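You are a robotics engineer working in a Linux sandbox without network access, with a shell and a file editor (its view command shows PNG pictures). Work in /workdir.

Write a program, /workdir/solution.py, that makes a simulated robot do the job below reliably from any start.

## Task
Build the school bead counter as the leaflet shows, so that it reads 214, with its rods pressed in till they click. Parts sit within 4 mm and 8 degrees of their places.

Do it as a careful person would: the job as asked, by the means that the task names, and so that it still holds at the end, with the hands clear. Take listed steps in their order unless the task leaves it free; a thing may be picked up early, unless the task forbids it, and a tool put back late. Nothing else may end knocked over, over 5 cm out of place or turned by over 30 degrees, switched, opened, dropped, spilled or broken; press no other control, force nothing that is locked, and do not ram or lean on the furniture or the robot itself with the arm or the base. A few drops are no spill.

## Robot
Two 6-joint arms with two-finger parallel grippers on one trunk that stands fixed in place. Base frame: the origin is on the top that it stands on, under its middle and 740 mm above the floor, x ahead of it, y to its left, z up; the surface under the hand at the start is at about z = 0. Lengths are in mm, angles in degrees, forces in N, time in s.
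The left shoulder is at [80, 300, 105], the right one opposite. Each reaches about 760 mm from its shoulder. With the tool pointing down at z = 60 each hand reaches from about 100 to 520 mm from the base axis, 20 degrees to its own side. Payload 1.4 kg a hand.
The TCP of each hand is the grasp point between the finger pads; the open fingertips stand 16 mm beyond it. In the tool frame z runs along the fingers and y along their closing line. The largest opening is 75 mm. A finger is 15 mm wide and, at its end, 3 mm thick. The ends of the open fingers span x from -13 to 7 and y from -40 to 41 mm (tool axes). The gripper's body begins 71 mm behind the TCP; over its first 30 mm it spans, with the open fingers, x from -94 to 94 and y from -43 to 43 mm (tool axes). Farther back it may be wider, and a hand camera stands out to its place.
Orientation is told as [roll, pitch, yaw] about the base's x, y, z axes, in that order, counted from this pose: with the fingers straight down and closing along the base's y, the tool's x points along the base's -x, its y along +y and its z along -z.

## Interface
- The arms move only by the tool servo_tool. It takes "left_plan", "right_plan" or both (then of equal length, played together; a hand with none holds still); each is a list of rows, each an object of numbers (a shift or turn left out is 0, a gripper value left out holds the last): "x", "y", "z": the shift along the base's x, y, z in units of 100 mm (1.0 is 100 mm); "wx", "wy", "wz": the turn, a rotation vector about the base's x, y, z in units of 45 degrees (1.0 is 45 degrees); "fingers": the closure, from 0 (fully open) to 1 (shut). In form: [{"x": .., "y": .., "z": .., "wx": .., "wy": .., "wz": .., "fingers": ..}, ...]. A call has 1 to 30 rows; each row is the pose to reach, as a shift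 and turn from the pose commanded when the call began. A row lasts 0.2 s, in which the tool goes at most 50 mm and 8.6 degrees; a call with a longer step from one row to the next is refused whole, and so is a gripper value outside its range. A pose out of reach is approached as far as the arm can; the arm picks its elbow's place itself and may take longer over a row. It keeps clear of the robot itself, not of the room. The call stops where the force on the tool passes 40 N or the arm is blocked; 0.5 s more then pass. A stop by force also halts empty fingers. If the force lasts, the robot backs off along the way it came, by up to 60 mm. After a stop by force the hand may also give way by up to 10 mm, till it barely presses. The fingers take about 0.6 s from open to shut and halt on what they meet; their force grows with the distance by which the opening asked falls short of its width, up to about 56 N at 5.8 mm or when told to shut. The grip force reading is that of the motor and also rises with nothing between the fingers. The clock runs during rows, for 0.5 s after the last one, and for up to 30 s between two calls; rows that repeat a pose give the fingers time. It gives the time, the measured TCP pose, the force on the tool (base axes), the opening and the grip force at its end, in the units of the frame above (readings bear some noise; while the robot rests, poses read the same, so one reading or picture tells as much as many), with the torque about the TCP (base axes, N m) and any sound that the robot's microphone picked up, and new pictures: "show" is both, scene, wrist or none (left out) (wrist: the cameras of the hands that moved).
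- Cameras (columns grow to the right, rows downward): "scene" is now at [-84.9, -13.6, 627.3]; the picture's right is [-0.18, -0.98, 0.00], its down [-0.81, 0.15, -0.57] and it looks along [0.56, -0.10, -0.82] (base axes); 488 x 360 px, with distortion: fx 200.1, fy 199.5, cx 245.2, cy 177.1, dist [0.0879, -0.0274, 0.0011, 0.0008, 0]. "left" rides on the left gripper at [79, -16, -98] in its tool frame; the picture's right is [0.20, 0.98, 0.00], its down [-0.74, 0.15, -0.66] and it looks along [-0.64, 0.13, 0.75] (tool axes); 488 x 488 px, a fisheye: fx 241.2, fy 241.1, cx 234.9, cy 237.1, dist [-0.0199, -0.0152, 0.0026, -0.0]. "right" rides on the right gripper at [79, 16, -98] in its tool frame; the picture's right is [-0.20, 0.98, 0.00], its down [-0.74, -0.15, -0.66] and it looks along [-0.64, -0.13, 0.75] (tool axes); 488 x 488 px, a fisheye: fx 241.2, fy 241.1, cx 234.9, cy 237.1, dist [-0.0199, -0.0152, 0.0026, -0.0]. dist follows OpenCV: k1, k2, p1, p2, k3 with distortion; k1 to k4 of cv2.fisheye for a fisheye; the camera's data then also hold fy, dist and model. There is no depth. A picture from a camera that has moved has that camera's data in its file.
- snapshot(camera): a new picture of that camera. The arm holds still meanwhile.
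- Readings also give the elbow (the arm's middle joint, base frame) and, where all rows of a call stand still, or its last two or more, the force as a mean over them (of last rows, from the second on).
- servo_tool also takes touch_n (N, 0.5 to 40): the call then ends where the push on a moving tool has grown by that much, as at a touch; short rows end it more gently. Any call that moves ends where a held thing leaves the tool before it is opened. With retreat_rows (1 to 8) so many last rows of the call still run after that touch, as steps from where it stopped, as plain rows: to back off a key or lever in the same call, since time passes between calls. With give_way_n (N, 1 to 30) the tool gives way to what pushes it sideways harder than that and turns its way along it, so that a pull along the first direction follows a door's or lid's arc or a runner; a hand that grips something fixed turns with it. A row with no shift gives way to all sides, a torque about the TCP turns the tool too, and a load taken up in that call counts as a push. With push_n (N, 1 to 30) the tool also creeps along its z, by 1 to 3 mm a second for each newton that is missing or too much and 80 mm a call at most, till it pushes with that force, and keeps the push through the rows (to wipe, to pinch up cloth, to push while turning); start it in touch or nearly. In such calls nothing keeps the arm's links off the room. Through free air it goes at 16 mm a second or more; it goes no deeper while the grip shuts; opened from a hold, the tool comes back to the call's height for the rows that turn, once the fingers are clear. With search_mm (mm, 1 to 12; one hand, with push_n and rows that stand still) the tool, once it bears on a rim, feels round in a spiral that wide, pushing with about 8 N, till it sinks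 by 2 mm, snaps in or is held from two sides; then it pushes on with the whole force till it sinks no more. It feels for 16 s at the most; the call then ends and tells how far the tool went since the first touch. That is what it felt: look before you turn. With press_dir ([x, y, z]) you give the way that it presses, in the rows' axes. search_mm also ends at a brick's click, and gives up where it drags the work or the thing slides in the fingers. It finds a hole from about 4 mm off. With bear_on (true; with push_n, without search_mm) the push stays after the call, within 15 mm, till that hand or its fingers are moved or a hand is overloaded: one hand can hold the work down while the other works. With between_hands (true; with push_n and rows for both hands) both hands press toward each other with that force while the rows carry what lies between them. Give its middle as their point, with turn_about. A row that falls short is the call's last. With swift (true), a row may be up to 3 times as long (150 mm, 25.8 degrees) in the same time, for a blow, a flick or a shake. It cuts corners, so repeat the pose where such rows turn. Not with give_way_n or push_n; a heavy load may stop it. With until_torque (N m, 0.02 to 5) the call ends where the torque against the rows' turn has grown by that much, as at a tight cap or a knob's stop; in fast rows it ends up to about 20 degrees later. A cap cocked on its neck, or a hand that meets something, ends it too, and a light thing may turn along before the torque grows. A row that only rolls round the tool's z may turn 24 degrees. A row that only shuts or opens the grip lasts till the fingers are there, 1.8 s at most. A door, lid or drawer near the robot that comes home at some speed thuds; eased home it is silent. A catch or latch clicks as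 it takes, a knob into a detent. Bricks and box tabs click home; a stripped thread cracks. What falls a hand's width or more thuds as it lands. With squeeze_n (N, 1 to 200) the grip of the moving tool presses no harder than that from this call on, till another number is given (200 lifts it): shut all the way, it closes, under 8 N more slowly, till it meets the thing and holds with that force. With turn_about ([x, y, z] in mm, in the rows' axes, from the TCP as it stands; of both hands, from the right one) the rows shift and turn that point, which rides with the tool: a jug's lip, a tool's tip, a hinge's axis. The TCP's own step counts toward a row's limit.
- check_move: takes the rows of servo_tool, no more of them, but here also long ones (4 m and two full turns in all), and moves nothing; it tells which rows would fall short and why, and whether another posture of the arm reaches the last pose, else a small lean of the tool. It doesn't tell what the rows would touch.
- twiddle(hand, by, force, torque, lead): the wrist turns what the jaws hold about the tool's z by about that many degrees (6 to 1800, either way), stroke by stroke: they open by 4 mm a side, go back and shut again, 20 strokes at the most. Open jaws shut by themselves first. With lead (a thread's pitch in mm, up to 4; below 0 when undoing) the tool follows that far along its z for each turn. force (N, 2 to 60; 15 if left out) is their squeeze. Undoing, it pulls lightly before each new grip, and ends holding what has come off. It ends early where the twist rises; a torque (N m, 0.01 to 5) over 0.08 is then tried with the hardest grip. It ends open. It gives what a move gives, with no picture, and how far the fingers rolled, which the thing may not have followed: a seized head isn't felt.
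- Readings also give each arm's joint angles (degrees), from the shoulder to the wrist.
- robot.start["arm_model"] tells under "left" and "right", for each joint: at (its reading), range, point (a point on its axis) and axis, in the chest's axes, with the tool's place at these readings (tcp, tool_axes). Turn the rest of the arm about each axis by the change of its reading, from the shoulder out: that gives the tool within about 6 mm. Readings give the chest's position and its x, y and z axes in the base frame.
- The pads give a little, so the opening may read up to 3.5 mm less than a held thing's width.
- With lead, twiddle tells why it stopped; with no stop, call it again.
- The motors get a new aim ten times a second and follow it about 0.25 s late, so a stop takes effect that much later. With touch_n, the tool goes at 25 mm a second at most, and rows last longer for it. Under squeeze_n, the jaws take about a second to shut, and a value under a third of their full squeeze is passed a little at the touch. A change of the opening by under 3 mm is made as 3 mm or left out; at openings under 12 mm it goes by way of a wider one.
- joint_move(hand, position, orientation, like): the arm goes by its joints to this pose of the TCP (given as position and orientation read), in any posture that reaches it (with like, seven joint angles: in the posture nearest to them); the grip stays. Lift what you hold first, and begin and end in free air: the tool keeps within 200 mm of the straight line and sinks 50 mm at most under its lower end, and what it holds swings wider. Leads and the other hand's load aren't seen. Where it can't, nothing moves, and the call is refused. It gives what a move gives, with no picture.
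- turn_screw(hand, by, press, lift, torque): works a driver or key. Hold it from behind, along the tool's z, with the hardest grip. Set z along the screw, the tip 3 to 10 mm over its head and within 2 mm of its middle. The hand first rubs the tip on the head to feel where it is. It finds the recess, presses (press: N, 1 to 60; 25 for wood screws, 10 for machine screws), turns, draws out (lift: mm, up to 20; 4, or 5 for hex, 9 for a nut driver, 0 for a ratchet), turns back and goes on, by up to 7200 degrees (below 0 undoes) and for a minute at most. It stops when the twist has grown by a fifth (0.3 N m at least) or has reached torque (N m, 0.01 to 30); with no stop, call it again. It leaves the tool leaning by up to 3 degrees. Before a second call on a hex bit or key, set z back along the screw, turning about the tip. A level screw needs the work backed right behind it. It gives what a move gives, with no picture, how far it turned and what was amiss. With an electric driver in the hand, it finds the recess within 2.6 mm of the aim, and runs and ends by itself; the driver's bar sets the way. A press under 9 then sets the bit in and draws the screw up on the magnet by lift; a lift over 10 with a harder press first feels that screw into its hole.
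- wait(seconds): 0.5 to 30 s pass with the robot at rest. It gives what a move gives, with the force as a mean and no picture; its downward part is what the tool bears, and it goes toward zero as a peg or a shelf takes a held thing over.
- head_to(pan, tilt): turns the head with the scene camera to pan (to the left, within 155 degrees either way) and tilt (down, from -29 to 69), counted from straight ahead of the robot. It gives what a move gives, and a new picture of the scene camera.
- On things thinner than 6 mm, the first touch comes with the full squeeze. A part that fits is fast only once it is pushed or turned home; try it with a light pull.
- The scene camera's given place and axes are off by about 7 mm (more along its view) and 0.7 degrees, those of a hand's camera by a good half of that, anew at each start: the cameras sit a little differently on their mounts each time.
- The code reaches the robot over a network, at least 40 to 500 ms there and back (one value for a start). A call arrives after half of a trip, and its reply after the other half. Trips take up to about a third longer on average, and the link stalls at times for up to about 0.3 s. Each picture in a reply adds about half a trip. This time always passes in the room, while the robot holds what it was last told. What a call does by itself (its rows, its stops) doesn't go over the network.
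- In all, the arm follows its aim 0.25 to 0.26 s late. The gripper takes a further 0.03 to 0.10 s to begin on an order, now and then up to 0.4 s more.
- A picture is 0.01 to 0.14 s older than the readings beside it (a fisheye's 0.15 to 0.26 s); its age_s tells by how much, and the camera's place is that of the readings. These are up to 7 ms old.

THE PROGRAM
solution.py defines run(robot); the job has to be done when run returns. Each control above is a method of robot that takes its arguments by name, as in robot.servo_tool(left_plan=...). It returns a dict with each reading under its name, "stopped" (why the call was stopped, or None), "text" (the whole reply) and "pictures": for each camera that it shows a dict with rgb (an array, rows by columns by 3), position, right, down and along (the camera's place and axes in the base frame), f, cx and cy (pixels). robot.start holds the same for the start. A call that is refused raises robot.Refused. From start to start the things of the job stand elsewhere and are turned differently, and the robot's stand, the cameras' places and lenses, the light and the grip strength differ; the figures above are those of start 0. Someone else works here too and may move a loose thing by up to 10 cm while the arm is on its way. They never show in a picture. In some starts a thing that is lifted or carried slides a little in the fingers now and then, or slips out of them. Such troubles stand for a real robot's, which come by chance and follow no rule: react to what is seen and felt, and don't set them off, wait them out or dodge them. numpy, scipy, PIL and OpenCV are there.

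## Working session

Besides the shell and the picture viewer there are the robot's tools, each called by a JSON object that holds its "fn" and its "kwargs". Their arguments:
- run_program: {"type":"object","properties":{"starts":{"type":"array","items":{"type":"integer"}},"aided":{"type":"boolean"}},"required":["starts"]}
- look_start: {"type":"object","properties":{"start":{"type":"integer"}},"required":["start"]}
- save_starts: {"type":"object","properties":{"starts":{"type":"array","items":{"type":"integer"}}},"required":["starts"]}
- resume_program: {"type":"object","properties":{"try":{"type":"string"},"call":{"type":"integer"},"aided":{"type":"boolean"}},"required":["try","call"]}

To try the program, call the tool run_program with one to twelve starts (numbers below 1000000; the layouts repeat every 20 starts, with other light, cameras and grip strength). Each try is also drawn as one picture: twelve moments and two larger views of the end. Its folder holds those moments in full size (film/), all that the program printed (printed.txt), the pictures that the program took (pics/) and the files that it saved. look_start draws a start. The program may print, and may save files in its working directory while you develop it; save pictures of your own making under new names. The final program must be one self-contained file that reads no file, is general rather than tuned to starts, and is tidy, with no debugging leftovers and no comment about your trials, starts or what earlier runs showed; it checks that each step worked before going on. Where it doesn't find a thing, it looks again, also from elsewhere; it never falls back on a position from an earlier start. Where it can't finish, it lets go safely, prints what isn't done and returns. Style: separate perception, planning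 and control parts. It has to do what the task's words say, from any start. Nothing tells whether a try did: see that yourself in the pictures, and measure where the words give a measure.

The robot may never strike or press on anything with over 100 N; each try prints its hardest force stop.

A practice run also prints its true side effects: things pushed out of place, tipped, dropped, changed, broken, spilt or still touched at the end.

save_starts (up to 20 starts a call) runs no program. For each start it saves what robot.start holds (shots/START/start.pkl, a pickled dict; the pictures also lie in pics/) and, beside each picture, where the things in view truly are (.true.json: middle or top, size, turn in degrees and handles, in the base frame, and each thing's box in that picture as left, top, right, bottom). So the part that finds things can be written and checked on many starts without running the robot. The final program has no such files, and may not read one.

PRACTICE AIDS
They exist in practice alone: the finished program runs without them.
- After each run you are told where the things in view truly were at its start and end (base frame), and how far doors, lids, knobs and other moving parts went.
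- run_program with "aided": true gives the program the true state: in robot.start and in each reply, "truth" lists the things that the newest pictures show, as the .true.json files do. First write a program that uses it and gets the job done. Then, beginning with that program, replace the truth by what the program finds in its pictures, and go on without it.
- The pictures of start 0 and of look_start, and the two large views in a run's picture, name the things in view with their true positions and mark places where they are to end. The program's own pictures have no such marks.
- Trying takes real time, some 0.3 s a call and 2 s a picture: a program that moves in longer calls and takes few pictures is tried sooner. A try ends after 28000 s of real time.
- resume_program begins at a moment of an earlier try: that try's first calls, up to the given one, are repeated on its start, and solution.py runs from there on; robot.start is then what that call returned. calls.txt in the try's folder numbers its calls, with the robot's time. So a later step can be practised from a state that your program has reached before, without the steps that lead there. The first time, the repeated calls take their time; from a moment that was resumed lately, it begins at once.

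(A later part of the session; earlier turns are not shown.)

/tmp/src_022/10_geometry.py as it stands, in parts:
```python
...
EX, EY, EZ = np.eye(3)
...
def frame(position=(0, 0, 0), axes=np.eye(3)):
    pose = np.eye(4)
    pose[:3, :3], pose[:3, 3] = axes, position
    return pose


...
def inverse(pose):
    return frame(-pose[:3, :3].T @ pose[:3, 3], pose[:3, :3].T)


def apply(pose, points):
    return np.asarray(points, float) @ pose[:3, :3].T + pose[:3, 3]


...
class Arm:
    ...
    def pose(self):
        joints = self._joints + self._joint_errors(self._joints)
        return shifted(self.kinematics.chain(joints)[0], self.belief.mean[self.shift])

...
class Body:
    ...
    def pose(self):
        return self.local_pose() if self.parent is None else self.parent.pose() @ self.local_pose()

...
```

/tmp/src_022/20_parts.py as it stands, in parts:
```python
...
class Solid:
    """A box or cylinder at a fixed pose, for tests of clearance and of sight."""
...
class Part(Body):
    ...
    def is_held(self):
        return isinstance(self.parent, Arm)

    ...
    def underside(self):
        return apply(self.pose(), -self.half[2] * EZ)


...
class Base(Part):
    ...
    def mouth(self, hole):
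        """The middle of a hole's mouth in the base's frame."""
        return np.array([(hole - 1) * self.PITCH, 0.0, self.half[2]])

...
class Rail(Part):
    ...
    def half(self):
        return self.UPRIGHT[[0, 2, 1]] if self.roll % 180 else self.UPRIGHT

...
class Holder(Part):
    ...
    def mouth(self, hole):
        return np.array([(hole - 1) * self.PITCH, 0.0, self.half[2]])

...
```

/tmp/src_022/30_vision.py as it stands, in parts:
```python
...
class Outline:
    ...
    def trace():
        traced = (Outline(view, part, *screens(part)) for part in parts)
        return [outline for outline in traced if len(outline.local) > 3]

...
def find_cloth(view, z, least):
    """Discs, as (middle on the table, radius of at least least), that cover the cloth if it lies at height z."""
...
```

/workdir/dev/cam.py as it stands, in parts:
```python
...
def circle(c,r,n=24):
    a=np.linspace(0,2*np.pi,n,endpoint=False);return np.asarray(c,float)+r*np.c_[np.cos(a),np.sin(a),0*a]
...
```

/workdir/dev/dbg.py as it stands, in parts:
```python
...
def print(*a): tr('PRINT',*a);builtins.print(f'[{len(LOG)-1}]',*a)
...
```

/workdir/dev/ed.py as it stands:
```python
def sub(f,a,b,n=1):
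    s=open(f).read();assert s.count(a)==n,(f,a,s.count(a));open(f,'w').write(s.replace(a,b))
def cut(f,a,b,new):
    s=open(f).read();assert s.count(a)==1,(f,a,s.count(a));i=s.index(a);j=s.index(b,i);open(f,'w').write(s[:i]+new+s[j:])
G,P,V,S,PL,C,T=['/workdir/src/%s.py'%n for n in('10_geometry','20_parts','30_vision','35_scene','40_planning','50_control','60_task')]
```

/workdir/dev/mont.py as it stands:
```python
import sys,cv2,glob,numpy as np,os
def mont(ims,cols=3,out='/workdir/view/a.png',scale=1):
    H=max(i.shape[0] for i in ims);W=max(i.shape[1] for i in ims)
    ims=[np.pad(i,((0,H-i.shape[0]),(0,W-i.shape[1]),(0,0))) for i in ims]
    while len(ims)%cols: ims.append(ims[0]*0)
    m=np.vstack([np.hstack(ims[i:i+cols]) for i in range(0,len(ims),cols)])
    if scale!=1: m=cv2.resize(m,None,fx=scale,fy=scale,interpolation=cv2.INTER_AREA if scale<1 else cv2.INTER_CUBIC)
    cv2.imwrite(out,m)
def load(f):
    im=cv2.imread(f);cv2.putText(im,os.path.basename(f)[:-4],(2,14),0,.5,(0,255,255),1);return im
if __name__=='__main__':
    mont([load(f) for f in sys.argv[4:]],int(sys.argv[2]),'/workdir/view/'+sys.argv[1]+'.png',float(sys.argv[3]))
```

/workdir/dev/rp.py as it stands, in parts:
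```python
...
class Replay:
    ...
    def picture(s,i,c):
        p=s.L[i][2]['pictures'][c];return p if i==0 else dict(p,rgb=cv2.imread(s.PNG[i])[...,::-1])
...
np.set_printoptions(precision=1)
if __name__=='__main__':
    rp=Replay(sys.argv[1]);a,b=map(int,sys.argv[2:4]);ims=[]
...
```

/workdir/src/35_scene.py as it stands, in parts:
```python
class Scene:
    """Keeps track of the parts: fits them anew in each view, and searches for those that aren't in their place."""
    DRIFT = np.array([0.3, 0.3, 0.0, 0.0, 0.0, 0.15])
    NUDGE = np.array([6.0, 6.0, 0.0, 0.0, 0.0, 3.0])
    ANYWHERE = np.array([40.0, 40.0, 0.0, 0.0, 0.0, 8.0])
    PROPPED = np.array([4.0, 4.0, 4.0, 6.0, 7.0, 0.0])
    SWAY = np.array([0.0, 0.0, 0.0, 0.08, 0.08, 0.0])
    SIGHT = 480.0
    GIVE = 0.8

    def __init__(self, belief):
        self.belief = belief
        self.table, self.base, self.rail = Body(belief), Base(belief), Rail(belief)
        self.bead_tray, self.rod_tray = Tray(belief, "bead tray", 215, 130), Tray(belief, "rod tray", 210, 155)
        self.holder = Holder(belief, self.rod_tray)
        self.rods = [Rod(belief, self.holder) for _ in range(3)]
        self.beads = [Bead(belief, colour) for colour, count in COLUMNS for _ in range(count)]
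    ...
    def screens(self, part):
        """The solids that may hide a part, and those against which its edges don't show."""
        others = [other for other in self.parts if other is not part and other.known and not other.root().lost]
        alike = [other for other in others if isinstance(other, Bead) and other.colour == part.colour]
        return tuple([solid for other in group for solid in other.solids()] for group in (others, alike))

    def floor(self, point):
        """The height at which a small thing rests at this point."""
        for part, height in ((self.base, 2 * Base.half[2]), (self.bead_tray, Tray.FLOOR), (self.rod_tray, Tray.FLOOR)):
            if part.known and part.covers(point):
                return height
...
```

```bash
cd /workdir && awk -F'[][ ]' '$2>=72 && $2<=135' runs/025_start114/trace.txt | cut -c1-250; echo ...; awk -F'[][ ]' '$2>=205 && $2<=232' runs/025_start114/trace.txt | cut -c1-250
```

```text
[74 112s] unsettled [-0.7  0.  -0.3] 0.1 F [ 0.1 -1.2 -0.6]
[75 113s] push 0 rest [-1.1 -0.7 12.1] F [-0.7 -0.4  9.8] w 8.6
[75 113s] MISSED [ 0.7 -0.8 -0.8]
[76 115s] push 0 rest [-0.2  0.1  0.8] F [-0.3 -0.5  0.3] w 8.6
[78 116s] look r*99/t99/t99 B99/r96 bt99 rt73/H99 R99 R99 Y71 G93 G95 G94 G99 | B [ 274.7 -140.    15. ] e[-7.3  1.   0. ] | r [ 274.  -140.3  123.3] e[-9.  -0.3  0.3] held [ 1.9  0.6 -0.2 -0.2  1.2  0.1]
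[82 120s] look r*82/t99/t!0 r*89/t99/t99 B99/r96 bt99 rt!57/H99 rt64/H99 R99 R99 Y71 G99 G95 G94 G98 | B [ 274.7 -140.1   15. ] e[-7.3  0.9  0. ] | r [ 273.9 -139.8  109.8] e[-10.1  -0.8  -0.2] held [ 3.3  0.8 -0.3 -0.6  2.8  0.1]
[87 126s] push 0 rest [-1.5 -2.8 12. ] F [-0.5 -0.5  8.1] w 8.6
[87 126s] MISSED [-0.2 -1.4 -0.9]
[88 128s] push 0 rest [-0.9 -1.8  1. ] F [-0.5  0.4 -1.1] w 8.6
[90 129s] look r*93/t99/t99 B99/r97 bt99 rt99/H99 R99 R99 Y67 G93 G95 G96 G99 | B [ 274.8 -140.    15. ] e[-7.2  1.   0. ] | r [ 275.  -140.4  123.1] e[-10.   -0.4   0.1] held [ 3.7  1.  -0.9 -0.7  3.1  0.2]
[92 131s] look r*97/t99/t99 B99/r94 bt99 rt79/H99 R99 R99 Y69 G97 G90 G99 G96 | B [ 274.8 -139.9   15. ] e[-7.2  1.1  0. ] | r [ 273.1 -140.8  110.3] e[-11.9  -0.8   0.3] held [ 4.5  1.1 -1.  -0.8  3.7  0.2]
[97 137s] push 0 rest [-1.9 -1.4 12.3] F [-0.7  0.1 10.4] w 8.6
[97 137s] MISSED [-1.6  2.5 -0.7]
[98 139s] push 0 rest [ 0.2  0.4 -1.2] F [-0.1  0.4 -0.1] w 8.6
[100 140s] look r*86/t99/t92 B99/r97 bt99 rt93/H99 R99 R99 Y69 G93 G98 G94 G98 | B [ 274.8 -139.9   15. ] e[-7.2  1.1  0. ] | r [ 274.3 -140.   124.4] e[-11.7  -1.   -0.6] held [ 5.   1.2 -1.  -0.9  4.1  0.2]
[102 142s] look r*88/t99/t99 B99/r88 bt99 rt77/H99 R99 R99 Y69 G99 G98 G93 G96 | B [ 274.8 -140.    15. ] e[-7.2  1.   0. ] | r [ 272.9 -140.7  110.4] e[-13.1  -1.7  -0.6] held [ 6.   1.4 -1.3 -1.   4.8  0.2]
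[106 148s] push 0 rest [-3.4 -2.3 12. ] F [-0.3 -1.7  8.3] w 8.6
[106 148s] MISSED [ 0.7  2.7 -1. ]
[107 149s] push 0 rest [-2.3 -1.5 -0.8] F [-0.5  0.5 -0.6] w 8.6
[109 150s] look r*86/t86/t92 B99/r98 bt99 rt92/H99 R99 R99 Y67 G99 G98 G94 G99 | B [ 275.  -140.1   15. ] e[-7.   0.9  0. ] | r [ 273.3 -139.6  124.5] e[-13.7  -1.6   0.5] held [ 6.4  1.5 -1.7 -1.1  5.1  0.3]
[109 150s] PRINT pressing in a rod: the rod or its seat has shifted
[113 154s] chosen Stance r [ 276. -139.  150.] L18 d26 m26 24.7 None rejected 0
[115 156s] look r*82/t99/t69 B99/r98 bt98 R99 R99 G98 G89 G96 | B [ 274.8 -139.8   15. ] e[-7.2  1.2  0. ] | r [ 274.8 -141.4  160.4] e[-11.2  -4.4   0.4] held [ 6.3  1.6 -1.9 -1.2  4.9  0.3]
[117 159s] look r*88/t99/t85 B98/r96 bt99 R99 R99 Y62 G99 G93 G99 G98 | B [ 274.8 -140.1   15. ] e[-7.2  0.9  0. ] | r [ 274.6 -140.4  123.4] e[-11.4  -4.4   0.4] held [ 6.2  1.6 -1.8 -1.1  4.7  0.3]
[119 161s] look r*75/t99/t!0 r*95/t99/t92 B98/r93 bt98 R99 R99 Y69 G99 G88 G99 G98 | B [ 274.7 -139.9   15. ] e[-7.3  1.1  0. ] | r [ 276.7 -138.6  110.7] e[-10.3  -3.6   0.7] held [ 4.5  1.2 -1.5 -0.7  2.8  0.2]
[126 168s] unsettled [0.5 0.3 0.7] 0.4 F [-0.1 -0.3 -1.5]
[127 170s] push 0 rest [-0.7 -1.  12.7] F [ 0.1 -1.3  9.5] w 8.6
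[127 170s] MISSED [ 0.6 -0.9 -0.3]
[128 171s] push 0 rest [1.  0.6 0.5] F [0.3 0.  0.2] w 8.6
[130 172s] look r*90/t99/t99 B98/r91 bt98 R99 R99 Y75 G99 G88 G98 G94 | B [ 274.8 -139.8   15. ] e[-7.2  1.2  0. ] | r [ 274.2 -140.   122.5] e[-9.8 -3.   0.5] held [ 4.2  1.1 -1.2 -0.6  2.8  0.2]
[133 176s] look r*88/t99/t77 B99/r94 bt99 R99 R99 Y67 G99 G88 G95 G98 | B [ 274.8 -140.    15. ] e[-7.2  1.   0. ] | r [ 272.9 -141.1  110.7] e[-11.1  -4.1   0.7] held [ 5.4  1.4 -1.7 -0.8  3.6  0.2]
...
[205 249s] look r*82/t99/t99 B99/r93 bt99 R99 R99 Y69 G97 G90 G98 G98 | B [ 274.8 -140.    15. ] e[-7.2  1.   0. ] | r [ 273.9 -141.3  111.5] e[-11.1  -4.3   1.5] held [ 6.1  1.5 -2.1 -0.7  3.7  0.2]
[212 255s] unsettled [-0.6 -0.2 -0.5] 0.3 F [0.5 0.7 0.4]
[213 257s] push 0 rest [-1.8 -0.9 12.6] F [-0.3 -0.6  9.8] w 8.6
[213 257s] MISSED [-3.3  1.8 -0.4]
[214 259s] push 0 rest [ 0.   0.7 -0.4] F [ 0.2 -0.1 -1.1] w 8.6
[214 259s] PRINT pressing in a rod: the rod doesn't go in
[218 262s] chosen Stance r [ 277. -141.  149.] L17 d-33 m23 24.1 None rejected 0
[220 266s] look r*69/t99/t54 B99/r91 bt99 rt78/H96/r91 RL98 R99 G96 G94 G99 G99 | B [ 275.2 -140.2   15. ] e[-6.8  0.8  0. ] | r [ 272.1 -140.1  159.5] e[-13.9   1.9   0.5] held [ 6.4  1.5 -2.3 -0.9  4.   0.2]
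[222 268s] look r*92/t99/t99 B99/r96 bt99 rt67/H99/r86 RL99 R99 G92 G89 G99 G99 | B [ 275.4 -140.4   15. ] e[-6.6  0.6  0. ] | r [ 275.2 -139.2  123.5] e[-12.8   0.8   0.5] held [ 5.6  1.3 -2.2 -0.7  3.3  0.2]
[224 271s] look r*91/t99/t99 B99/r95 bt99 rt63/H99/r84 RL97 R99 G98 G94 G98 G99 | B [ 275.4 -140.5   15. ] e[-6.6  0.5  0. ] | r [ 272.9 -140.   110. ] e[-14.1   1.    1. ] held [ 6.7  1.5 -2.5 -0.8  4.1  0.2]
[232 279s] push 0 rest [-3.7 -1.8 13. ] F [-1.4 -0.2  9.2] w 8.6
[232 279s] MISSED [-0.6  2.3 -0.1]
```

```bash
cd /workdir && awk -F'[][ ]' '$2>=280 && $2<=362' runs/025_start119/trace.txt | grep -v " look " | cut -c1-200; echo; awk -F'[][ ]' '$2>=130 && $2<=150' runs/025_start113/trace.txt | cut -c1-200
```

```text
[280 497s] push 0 rest [-0.  -0.8  1.5] F [0.  0.1 1.1] w 32.2
[280 497s] entered [ -0.6  -0.5 -13.5]
[281 500s] push 0 rest [ 0.7 -0.2  3.3] F [-1.   0.7 -0.2] w 32.2
[285 504s] == threading a green bead
[288 515s] chosen NoneType None None [10.0] rejected 1
[292 515s] chosen Grip l [163. 296.  19.] L-40 d77 m23 43.0 [10.0] rejected 3
[292 515s] PICK green bead l [163. 296.  19.] L-40 d77 m23 o 44
[298 535s] lag 12.4 1.0 [ 1.7 -1.6 12.2] F [-1.8  2.6 16.5]
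[299 536s] lag 10.5 1.8 [-0.5 -1.5 10.4] F [-0.8  2.1 24.3]
[299 536s] PRINT threading a green bead: the left hand doesn't get to its place
[303 542s] chosen NoneType None None [10.0] rejected 1
[307 542s] chosen Grip l [163. 296.  19.] L-40 d77 m23 35.4 [10.0] rejected 3
[307 542s] PICK green bead l [163. 296.  19.] L-40 d77 m23 o 44
[315 560s] lag 10.8 0.8 [ 0.1 -0.7 10.8] F [-1.7  1.7 12.3]
[316 562s] lag 9.7 1.2 [ 0.9 -1.3  9.6] F [-2.5  5.5 23. ]
[316 562s] PRINT threading a green bead: the left hand doesn't get to its place
[320 567s] chosen NoneType None None [10.0] rejected 1
[324 567s] chosen Grip l [163. 296.  19.] L-40 d77 m24 27.9 [10.0] rejected 3
[324 567s] PICK green bead l [163. 296.  19.] L-40 d77 m24 o 44
[332 586s] lag 11.4 0.9 [ 0.5 -1.8 11.3] F [-1.4  2.  13.2]
[333 587s] lag 10.0 2.2 [-0.4 -1.8  9.8] F [-2.7  1.9 24.9]
[333 587s] PRINT threading a green bead: the left hand doesn't get to its place
[337 593s] chosen NoneType None None [10.0] rejected 1
[340 593s] chosen NoneType None None [10.0] rejected 3
[341 593s] chosen Drag l [163. 288.  33.] L-28 d13 m15 24.0 [10.0] rejected 0
[341 593s] DRAG green bead left [162.6 287.6  32.6] z [-49.8  18.1 -84.8] x [-86.1 -21.9  45.9] way [48.3 12.9  0. ]
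[350 633s] push 2.0 rest [ 1.5 -0.6  1.4] F [1.3 0.  5.8] w 0.0
[351 635s] push 2.0 rest [-5.3 -1.4  1.9] F [-0.6 -1.6  2. ] w 0.0
[352 637s] push 2.0 rest [-6.4 -2.4  1.8] F [-1.2 -1.3  2.8] w 0.0
[353 639s] push 2.0 rest [-5.4 -1.4  2.3] F [-1.   0.   2.1] w 0.0
[357 643s] chosen Grip l [198. 298.  19.] L25 d46 m22 74.7 [10.0] rejected 0
[357 643s] PICK green bead l [198. 298.  19.] L25 d46 m22 o 50

[130 237s] look B97/r81/r90/r99/R99 bt99 rt97/H99 RL98 Y96 G92 G96 G94 | R [ 233.5 -238.1   36.4] e[-5.5  4.9 -0.6] seat [-0.2  0.3 -0.1 -0.  -0.   0. ]
[130 237s] == threading a red bead
[131 237s] chosen Grip r [189. 185.  19.] L25 d-0 m46 82.7 [10.0] rejected 0
[131 237s] PICK red bead r [189. 185.  19.] L25 d-0 m46 o 50
[134 247s] look bt99 R73 G93 G83 | R [190.6 190.7   6.5] e[-10.4   8.7  -0.5]
[137 250s] look bt99 R76 G99 G90 | R [190.5 190.7   6.5] e[-10.5   8.7  -0.5]
[143 257s] PRINT threading a red bead: the right hand doesn't get to its place
[147 262s] chosen Grip r [193. 187.  19.] L20 d45 m26 81.8 [10.0] rejected 0
[147 262s] PICK red bead r [193. 187.  19.] L20 d45 m26 o 50
[150 269s] look bt99 R92 G81 G81 | R [190.1 190.3   6.5] e[-10.9   8.3  -0.5]
```

```bash
cd /workdir && awk -F'[][ ]' '$2>=56 && $2<=73' runs/025_start114/trace.txt | cut -c1-250; awk -F'[][ ]' '$2>=233 && $2<=290' runs/025_start114/trace.txt | grep -E "MISSED|entered|HEARD|chosen|PRINT" | cut -c1-150 | head; sed -n '/^class Rod(/,/^class Bead/p' src/20_parts.py; python3 - <<'E'
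import cv2,numpy as np,glob
R='/workdir/runs/025_start114/'
fs=[f for f in sorted(glob.glob(R+'o*.jpg')) if 58<=int(f[-7:-4])<=119 or int(f[-7:-4]) in(220,)]
print([f[-7:-4] for f in fs])
ims=[]
for f in fs[:3]+fs[-5:]:
    im=cv2.imread(f)[230:560,370:600];im=cv2.resize(im,None,fx=1.5,fy=1.5,interpolation=cv2.INTER_CUBIC);cv2.putText(im,f[-7:-4],(5,30),0,1,(0,255,255),2);ims.append(im)
cv2.imwrite('/workdir/view/a.png',np.vstack([np.hstack(ims[:4]),np.hstack(ims[4:8])]))
E
```

```text
[60 98s] push 0 rest [ 0.2 -0.8 11.1] F [-0.4 -0.8  5.8] w 8.6
[60 98s] MISSED [-0.2 -1.5 -1.9]
[61 100s] push 0 rest [ 1.5 -0.2  0.3] F [-0.4  0.2 -0.6] w 8.6
[63 101s] look r*99/t99/t92 B99/r95 bt99 rt81/H99 R99 R99 Y69 G95 G99 G94 G99 | B [ 274.6 -139.8   15. ] e[-7.4  1.2  0. ] | r [ 274.8 -140.9  123. ] e[-8.2  1.1 -0. ] held [ 0.6  0.3  0.  -0.   0.2  0. ]
[67 104s] look r*86/t99/t99 B99/r95 bt99 rt81/H99 R99 R99 Y67 G97 G90 G94 G99 | B [ 274.7 -140.1   15. ] e[-7.3  0.9  0. ] | r [ 273.9 -140.4  108.4] e[-9.1 -0.4  0.4] held [ 1.5  0.5 -0.2 -0.2  0.9  0. ]
[245 295s] MISSED [-0.   0.3 -0.1]
[253 304s] entered [ 0.1  0.7 -7.3]
[254 306s] HEARD snap STOP None
[259 310s] chosen Grip r [ 305. -447.  125.] L13 d2 m28 75.3 [10.0] rejected 0
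[269 324s] chosen Stance r [ 277. -201.  151.] L13 d-7 m21 26.1 None rejected 0
[286 345s] entered [-0.1  1.6 -8.4]
[287 347s] HEARD snap STOP None
class Rod(Part):
    name = "rod"
    half = np.array([5.0, 5.0, 75.0])
    spine = 72 * EZ
    is_round = True
    slide_gain = 0.45
    OPENINGS, PROBE, ENTERED = (34,), 13.0, 4.5
    HELD_SIGMA = np.array([0.8, 0.3, 1.5, 0.5, 0.7, 0.0])
    SLIDE_SIGMA = np.array([1.5, 0.3, 6.0, 0.3, 5.0, 0.0])
    SEATED_SIGMA = np.array([0.2, 0.2, 0.3, 0.7, 0.7, 0.0])
    POSTURES = ((0, 8, 0.1), (0, -8, 0.1))
    LYING = frame(axes=rotation(90 * EY))
    END = np.vstack([ring(4.3, 75.0, 36), ring(5.0, 74.3, 36)])

    def __init__(self, belief, holder):
        super().__init__(belief, holder)
        self.features = (RodTop(belief, self), RodTip(belief, self))

    @property
    def least_support(self):
        return 0.45 if self.parent else 0.55

    @property
    def least_merit(self):
        """A fallen rod needs sharp edges, or the grain of the table would pass for one."""
        return 0.55 if self.fell else 0.25

    def marks(self):
        return self.half * [-EZ, EZ]

    def way_round(self, middle):
        """Both ends look alike, but only the foot clicks in; a rod topples away from where its foot was."""
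        return middle - self.fell_from

    def outline(self, eye):
        facing = unit(eye * [1, 1, 0])
        sine = min(0.9, self.half[0] / np.hypot(*eye[:2]))
        edges = []
        for sign in (1, -1):
            out = facing * sine + sign * np.cross(EZ, facing) * np.sqrt(1 - sine ** 2)
            edges.append(straight_edge(5 * out - 74 * EZ, 5 * out + 74 * EZ, out, 3.0))
            edges.append(silhouette(sign * self.END, eye, np.linspace(-45, 45, 7), sign * EZ))
        return np.vstack(edges)


class Bead(Part):
['063', '067', '078', '082', '090', '092', '100', '102', '109', '115', '117', '119', '220']
```

View /workdir/view/a.png

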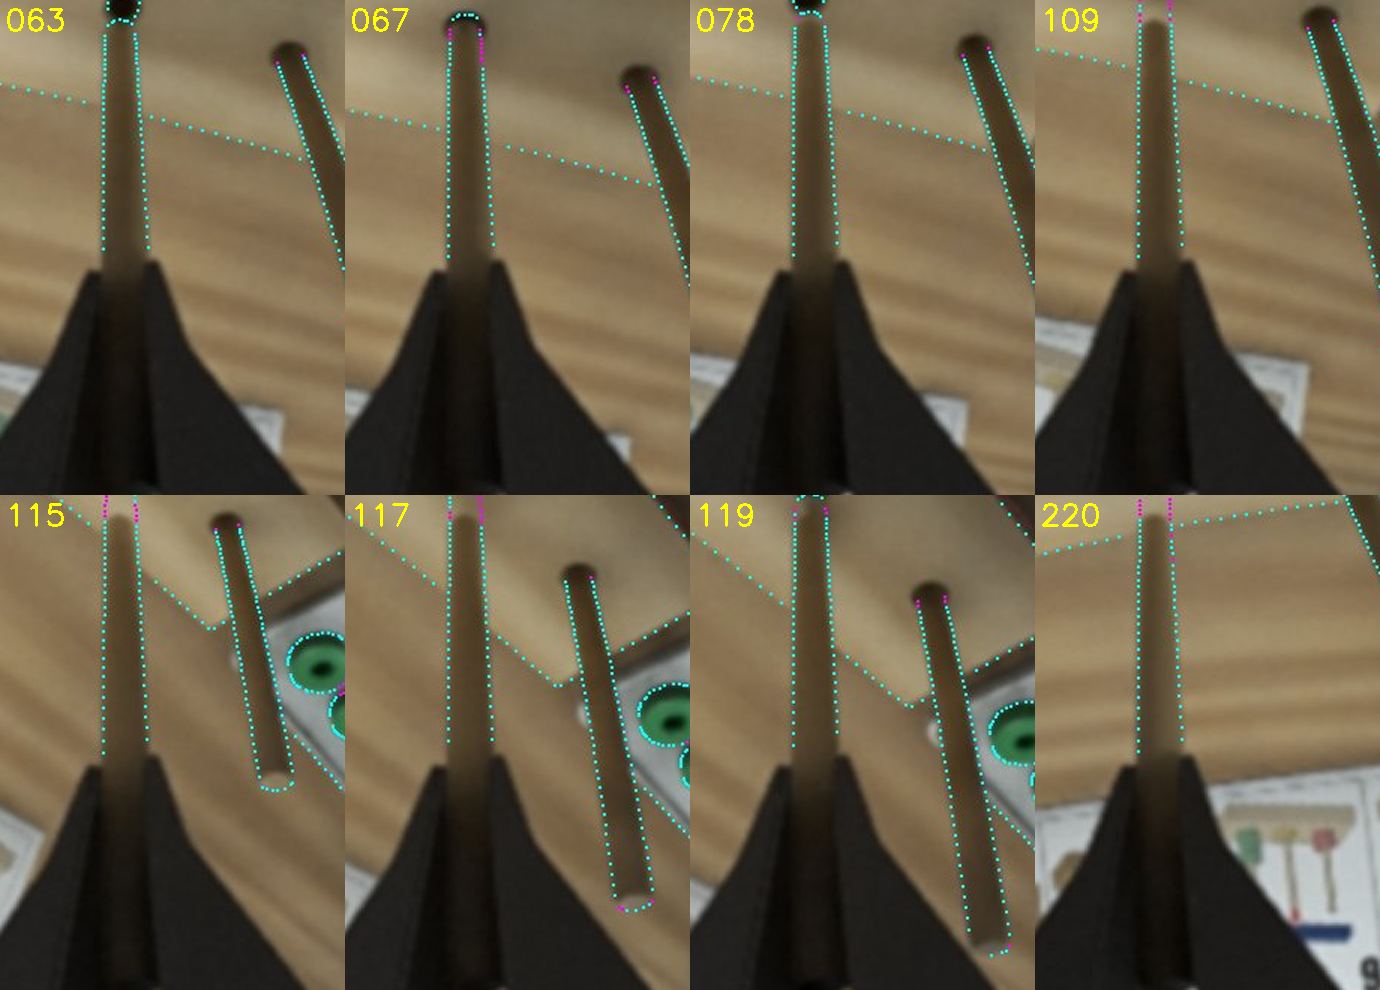

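```bash
cd /workdir && sed -n '/^class Part(/,/def solids/p;/^class RodTop/,/^class Rod(/p' src/20_parts.py; grep -n -A12 "^class Solid" src/20_parts.py; grep -n -A12 "def hides" src/20_parts.py; python3 - <<'E'
import glob,re,collections
c=collections.Counter()
for f in sorted(glob.glob('/workdir/runs/01[5-8]*/trace.txt')+glob.glob('/workdir/runs/02[35]*/trace.txt')):
    step=None;n=0;o=[]
    for l in open(f):
        if '==' in l: step=l.split('== ')[1][:9].strip();n=0
        if 'MISSED' in l: n+=1
        if 'entered' in l: c[step,min(n,9)]+=1;(n>1) and o.append((step,n,l.split()[0]));n=0
    if o: print(f.split('/')[3],o)
print(sorted(c.items()))
E
```

```text
class Part(Body):
    """A body with a shape: a box or an upright cylinder about its own origin.

    known tells that it has had a place, lost that this place is in doubt, and fell that it may rest
    in any of its POSTURES: a roll about its length, a slope along it, and a handicap.
    swell is how far outside the shape its edges show in pictures, and stray_merit what an edge
    counts that doesn't bound its colour. Fingers come at it along its spine, with one of its
    OPENINGS. It has slid in them if its features, or else its whole outline, then fit better by
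    slide_gain. It is pushed PROBE deep toward its seat, and is in once it gets deeper than ENTERED.
    """
    name = "part"
    half = np.zeros(3)
    spine = np.zeros(3)
    is_round = False
    in_gripper = False
    features = ()
    colour = None
    stray_merit = 0.0
    least_support = 0.5
    least_merit = 0.25
    slide_gain = 0.1
    edge_sigma = 0.6
    SWELL_SIGMA = [0.3]
    SLIDE_SIGMA = np.array([4.0, 0.3, 6.0, 0.3, 7.0, 0.0])
    LYING = np.eye(4)

    def __init__(self, belief, parent=None):
        super().__init__(belief, parent=parent)
        self.swell = belief.add(self.SWELL_SIGMA)
        self.known, self.lost, self.fell, self.roll = False, True, False, 0
        self.fell_from = np.zeros(3)

    def loosen(self, sigma):
        super().loosen(np.multiply(sigma, [1, 1, 1, 1, 1, not self.is_round]))

    def stir(self, sigma):
        """Adds doubt about a loose part: shifts along and turns about the axes of the base frame."""
        ways, axis = np.eye(6), self.pose()[:3, 2]
        ways[3:, 3:] -= self.is_round * np.outer(axis, axis)
        self.belief.loosen(self.block, sigma, ways)

    def is_held(self):
        return isinstance(self.parent, Arm)

    def root(self):
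        """The part that this one stands in or on, or else this part itself."""
        return self.parent.root() if isinstance(self.parent, Part) else self

    def outline(self, eye):
        """Samples of the edges that show from eye, in the part's own frame."""
        raise NotImplementedError

    def marks(self):
        """The points by which a search finds the part: the two ends of its top."""
        return self.half * [[-1, 0, 1], [1, 0, 1]]

    def way_round(self, middle):
        """The likely direction from the first mark to the last, if the part has come to lie about this middle."""
        return self.pose()[:3, 0]

    def solids(self):
class RodTop(Part):
    """The far rim of the upper end of a rod that is held from above: it shows against the dark between the fingers."""
    in_gripper = True
    colour = "dark"
    SWELL_SIGMA = [0.2]

    def outline(self, eye):
        rim = round_edge(Rod.half[2] * EZ, 4.3, 96)
        hold = self.parent.local_pose()
        aside = rim[:, 0] * [1, 1, 0] @ hold[1, :3] * np.sign(apply(hold, eye)[1])
        rim = rim[(rim[:, 2] @ eye < 0) & (aside > 0) & (aside < 3.3) & (hold[2, 2] < -0.8)]
        rim[:, 2] = EZ
        return rim


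class RodTip(Part):
    """The lower end of a held rod."""
    SWELL_SIGMA = [0.2]

    def outline(self, eye):
        return silhouette(-Rod.END, eye, np.linspace(-42, 42, 13), -EZ)


class Rod(Part):
43:class Solid:
44-    """A box or cylinder at a fixed pose, for tests of clearance and of sight."""
45-
46-    def __init__(self, pose, half, is_round=False):
47-        self.pose, self.half, self.is_round = pose, np.asarray(half, float), is_round
48-        self._inverse = inverse(pose)
49-
50-    def distance(self, points):
51-        local = np.abs(apply(self._inverse, points))
52-        if self.is_round:
53-            beyond = np.stack([np.hypot(local[..., 0], local[..., 1]), local[..., 2]], -1) - self.half[1:]
54-        else:
55-            beyond = local - self.half
58:    def hides(self, eye, points, margin):
59-        """Which points lie behind or in this solid, widened sideways by margin, as seen from eye."""
60-        eye, points = apply(self._inverse, eye), apply(self._inverse, points)
61-        half, rays = self.half + margin * np.array([1, 1, 0.3]), points - eye + 1e-9
62-        near, far = (-half - eye) / rays, (half - eye) / rays
63-        enter, leave = np.minimum(near, far).max(-1), np.maximum(near, far).min(-1)
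64-        if self.is_round:
65-            square = np.sum(rays[..., :2] ** 2, -1)
66-            nearest = -(rays[..., :2] @ eye[:2]) / square
67-            chord = np.sqrt(np.maximum(nearest ** 2 + (half[0] ** 2 - eye[:2] @ eye[:2]) / square, 0))
68-            enter, leave = np.maximum(enter, nearest - chord), np.minimum(leave, nearest + chord)
69-        return (enter < leave) & (enter < 1) & (leave > 0)
70-
015_start16 [('pressing', 4, '[131')]
015_start36 [('threading', 2, '[382')]
017_start44 [('pressing', 2, '[133')]
018_start62 [('pressing', 3, '[91')]
025_start111 [('pressing', 2, '[83')]
025_start114 [('pressing', 15, '[253')]
025_start126 [('pressing', 3, '[92')]
[(('pressing', 0), 124), (('pressing', 1), 9), (('pressing', 2), 2), (('pressing', 3), 2), (('pressing', 4), 1), (('pressing', 9), 1), (('setting t', 0), 39), (('setting t', 1), 1), (('threading', 0), 288), (('threading', 1), 12), (('threading', 2), 1)]
```

```bash
cd /workdir && sed -n '/^class Base(/,/^class Rail/p' src/20_parts.py | grep -v '^$' | head -120
```

```text
class Base(Part):
    """The wooden base with its three holes, which are counted along its x.
    sense is positive once its labels have shown that x runs from the hundreds to the units.
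    """
    name = "base"
    half = np.array([100.0, 40.0, 15.0])
    least_support = 0.68
    PITCH = 60.0
    HOLE_DEPTH = 20.0
    def __init__(self, belief):
        super().__init__(belief)
        self.rods = [None, None, None]
        self.stacks = [[], [], []]
        self.sense = 0.0
    def mouth(self, hole):
        """The middle of a hole's mouth in the base's frame."""
        return np.array([(hole - 1) * self.PITCH, 0.0, self.half[2]])
    def rod_top(self, hole):
        return self.mouth(hole) + (2 * Rod.half[2] - self.HOLE_DEPTH) * EZ
    def hole_of(self, column):
        return column if self.sense > 0 else 2 - column
    def holes_for(self, part):
        """The holes in or over which a loose part could sit."""
        if isinstance(part, Bead):
            return [self.hole_of(column) for column, (colour, _) in enumerate(COLUMNS)
                    if colour == part.colour and all(self.rods)]
        if isinstance(part, Rod):
            return [hole for hole in range(3) if self.rods[hole] is None]
        return [1] * all(self.rods)
    def place_for(self, part, hole=1):
        """Where the middle of a further rod, bead or rail belongs, in the base's frame."""
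        if isinstance(part, Bead):
            return self.mouth(hole) + (2 * len(self.stacks[hole]) + 1) * part.half[2] * EZ
        if isinstance(part, Rod):
            return self.rod_top(hole) - part.half[2] * EZ
        return self.rod_top(hole) + (part.half[2] - part.SOCKET_DEPTH) * EZ
    def perches_for(self, part, hole):
        """The heights over its place at which a part that drops to a hole may stick, each with its doubt."""
        if isinstance(part, Rod):
            return [(9.0, [0, 0, 6, 1, 1, 0])]
        cocked = (self.rod_top(hole)[2] - self.place_for(part, hole)[2], [2, 2, 3, 20, 20, 0])
        return [(0.0, 0.0)] + isinstance(part, Bead) * [cocked]
    def attach(self, part, hole, height=0.0, sigma=0.0):
        part.lost, part.roll = False, 0
        part.place(frame(self.place_for(part, hole) + height * EZ), part.SEATED_SIGMA + sigma, self, -part.half[2] * EZ)
        if isinstance(part, Bead):
            self.stacks[hole].append(part)
        elif isinstance(part, Rod):
            self.rods[hole] = part
    def detach(self, part):
        self.rods = [None if rod is part else rod for rod in self.rods]
        self.stacks = [[bead for bead in stack if bead is not part] for stack in self.stacks]
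    def outline(self, eye):
        holes = [round_edge(self.mouth(i) - 1.4 * EZ, 5.4, 12) for i in range(3) if self.rods[i] is None]
        return np.vstack(top_edges(self.half, eye, 5.0) + holes)
class RodTop(Part):
    """The far rim of the upper end of a rod that is held from above: it shows against the dark between the fingers."""
    in_gripper = True
    colour = "dark"
    SWELL_SIGMA = [0.2]
    def outline(self, eye):
        rim = round_edge(Rod.half[2] * EZ, 4.3, 96)
        hold = self.parent.local_pose()
        aside = rim[:, 0] * [1, 1, 0] @ hold[1, :3] * np.sign(apply(hold, eye)[1])
        rim = rim[(rim[:, 2] @ eye < 0) & (aside > 0) & (aside < 3.3) & (hold[2, 2] < -0.8)]
        rim[:, 2] = EZ
        return rim
class RodTip(Part):
    """The lower end of a held rod."""
    SWELL_SIGMA = [0.2]
    def outline(self, eye):
        return silhouette(-Rod.END, eye, np.linspace(-42, 42, 13), -EZ)
class Rod(Part):
    name = "rod"
    half = np.array([5.0, 5.0, 75.0])
    spine = 72 * EZ
    is_round = True
    slide_gain = 0.45
    OPENINGS, PROBE, ENTERED = (34,), 13.0, 4.5
    HELD_SIGMA = np.array([0.8, 0.3, 1.5, 0.5, 0.7, 0.0])
    SLIDE_SIGMA = np.array([1.5, 0.3, 6.0, 0.3, 5.0, 0.0])
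    SEATED_SIGMA = np.array([0.2, 0.2, 0.3, 0.7, 0.7, 0.0])
    POSTURES = ((0, 8, 0.1), (0, -8, 0.1))
    LYING = frame(axes=rotation(90 * EY))
    END = np.vstack([ring(4.3, 75.0, 36), ring(5.0, 74.3, 36)])
    def __init__(self, belief, holder):
        super().__init__(belief, holder)
        self.features = (RodTop(belief, self), RodTip(belief, self))
    @property
    def least_support(self):
        return 0.45 if self.parent else 0.55
    @property
    def least_merit(self):
        """A fallen rod needs sharp edges, or the grain of the table would pass for one."""
        return 0.55 if self.fell else 0.25
    def marks(self):
        return self.half * [-EZ, EZ]
    def way_round(self, middle):
        """Both ends look alike, but only the foot clicks in; a rod topples away from where its foot was."""
        return middle - self.fell_from
    def outline(self, eye):
        facing = unit(eye * [1, 1, 0])
        sine = min(0.9, self.half[0] / np.hypot(*eye[:2]))
        edges = []
        for sign in (1, -1):
            out = facing * sine + sign * np.cross(EZ, facing) * np.sqrt(1 - sine ** 2)
            edges.append(straight_edge(5 * out - 74 * EZ, 5 * out + 74 * EZ, out, 3.0))
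            edges.append(silhouette(sign * self.END, eye, np.linspace(-45, 45, 7), sign * EZ))
        return np.vstack(edges)
class Bead(Part):
    half = np.array([17.0, 17.0, 6.5])
    is_round = True
    least_support = 0.45
    edge_sigma = 1.2
    OPENINGS, PROBE, ENTERED = (50, 44), 15.0, 7.5
    HELD_SIGMA = np.array([1.2, 0.4, 1.5, 0.7, 2.0, 0.0])
    SEATED_SIGMA = np.array([0.8, 0.8, 0.5, 0.5, 0.5, 0.0])
    POSTURES = ((0, 0, 0.0), (0, 5, 0.4))
    _HULL = np.vstack([ring(13.6 + 3.2 * np.cos(angle), sign * (3.3 + 3.2 * np.sin(angle)), 72)
                       for sign in (1, -1) for angle in np.linspace(0, np.pi / 2, 5)])
```

```bash
cd /workdir && python3 - <<'E'
import sys;sys.path.insert(0,'dev')
from ed import *
sub(S,'''        """The solids that may hide a part, and those against which its edges don't show."""
''','''        """The solids that may hide a part, and those against which its edges can't be told."""
''')
sub(S,'''        alike = [other for other in others if isinstance(other, Bead) and other.colour == part.colour]
        return tuple([solid for other in group for solid in other.solids()] for group in (others, alike))
''','''        alike = [other for other in others if isinstance(other, Bead) and other.colour == part.colour]
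        solids, blends = ([solid for other in group for solid in other.solids()] for group in (others, alike))
        if isinstance(part, Rod) and part.is_held():
            blends = [Solid(host.pose() @ frame(host.mouth(hole)), self.HOLE_SHADE, True)
                      for host in (self.base, self.holder) for hole in range(3)]
        return solids, blends
''')
sub(S,'''    SIGHT = 480.0
''','''    HOLE_SHADE = (8.0, 8.0, 0.5)
    SIGHT = 480.0
''')
E
cat > /tmp/t2.py <<'E'
import sys;sys.path.insert(0,'/workdir/dev')
from rp import *
from multiprocessing import Pool
import L as LL
def one(a):
    run,rad=a
    LL.Scene.HOLE_SHADE=(rad,rad,.5) if rad else (-1.,-1.,-1.)
    rp=Replay(run);out=[];n=0
    of=LL.Scene._felt;rec=[]
    def felt(self,part,seat,axes,expected):
        rec.append((len(axes),apply(inverse(seat.pose()),part.underside()+part.half[2]*EZ)));of(self,part,seat,axes,expected)
    LL.Scene._felt=felt
    try:
        for name,i,args,r in rp:
            if name=='grasped' and isinstance(args[1],Bead): break
    except Exception as e: print(run,'ERR',repr(e)[:80])
    LL.Scene._felt=of
    return run,rad,rec
if __name__=='__main__':
    runs=[r.split('/')[-1] for r in sorted(glob.glob('/workdir/runs/018_*')+glob.glob('/workdir/runs/025_*'))]
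    res=Pool(2).map(one,[(r,rad) for r in runs for rad in map(float,sys.argv[1:])],1)
    pickle.dump(res,open('/tmp/t2.pkl','wb'))
    for rad in map(float,sys.argv[1:]):
        E=np.array([v[:2] for r,a,rec in res if a==rad for k,v in rec if k==2]);print(rad,len(E),'entered rms',np.sqrt((E**2).mean(0)),'max',np.linalg.norm(E,axis=1).max())
    for r in runs:
        M=[[round(float(np.hypot(*v[:2])),1) for k,v in rec if k==1] for rr,a,rec in res if rr==r]
        if M[0]: print(r,*M)
E
OMP_NUM_THREADS=1 python3 /tmp/t2.py 0 8
```

```text
Still running in the background as job /tmp/bash_jobs.1000/a31bcfacff88 (pid 10673).
```

```bash
cat /tmp/bash_jobs.1000/a31bcfacff88/stdout /tmp/bash_jobs.1000/a31bcfacff88/stderr
```

```text
0.0 72 entered rms [0.5 0.7] max 2.07607980353958
8.0 72 entered rms [0.7 0.9] max 2.732213974962714
018_start58 [3.0] [3.5]
018_start62 [0.2, 0.8, 3.1, 3.1] [2.7, 4.1, 10.4, 2.5]
025_start111 [1.0, 3.2] [4.0, 9.2]
025_start114 [1.5, 1.0, 1.5, 3.0, 2.8, 1.1, 0.7, 3.2, 1.4, 1.5, 3.3, 3.8, 3.7, 2.4, 0.3] [2.1, 4.3, 8.9, 6.9, 10.8, 9.6, 10.3, 18.0, 15.9, 13.3, 16.9, 13.1, 7.6, 10.4, 7.4]
025_start117 [0.3] [4.1]
025_start126 [4.1, 2.4, 2.9] [4.5, 2.7, 3.1]
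```

```bash
cd /workdir && cat > /tmp/t3.py <<'E'
import sys;sys.path.insert(0,'/workdir/dev')
from rp import *
rows=[]
for run in sys.argv[1:]:
    rp=Replay(run);ims=[];plan=np.full((360,360,3),255,np.uint8)
    P=lambda p:(int(180-(p[1]-400)*.8),int(180-(p[0]-260)*.8))
    for name,i,args,r in rp:
        if name in('first_overview','note_hems'):
            v=rp.view;im=np.ascontiguousarray(rp.picture(i,'scene')['rgb'][...,::-1]);ims.append(im)
            for p,rad in find_cloth(v,30.,25.): cv2.circle(plan,P(p),int(.7*rad*.8),(0,0,255) if name[0]=='f' else (0,160,0))
        if name=='note_hems':
            for s in rp.sc.hems: cv2.circle(plan,P(s.pose[:3,3]),int(s.half[0]*.8),(220,220,220))
            break
    T=rp.L[0][2]['truth'];T=T.get('things',T) if isinstance(T,dict) else T
    for t in T:
        if 't-shirt' in t['name']:
            print({k:v for k,v in t.items() if k in('centre','size','turn','foot_top_z')});cv2.circle(plan,P(t['centre']),3,(255,0,0),-1)
    cv2.circle(plan,P((60,300)),30,(0,0,0));cv2.circle(plan,P((204,474)),35,(255,0,255))
    rows.append(np.hstack([ims[0],ims[-1],plan]))
cv2.imwrite('/workdir/view/a.png',np.vstack(rows))
E
python3 /tmp/t3.py 025_start119 025_start116 025_start126
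```

```text
{'centre': [277.0, 419.0, 37.0]}
{'centre': [277.0, 419.0, 37.0]}
{'centre': [277.0, 369.0, 37.0]}
```

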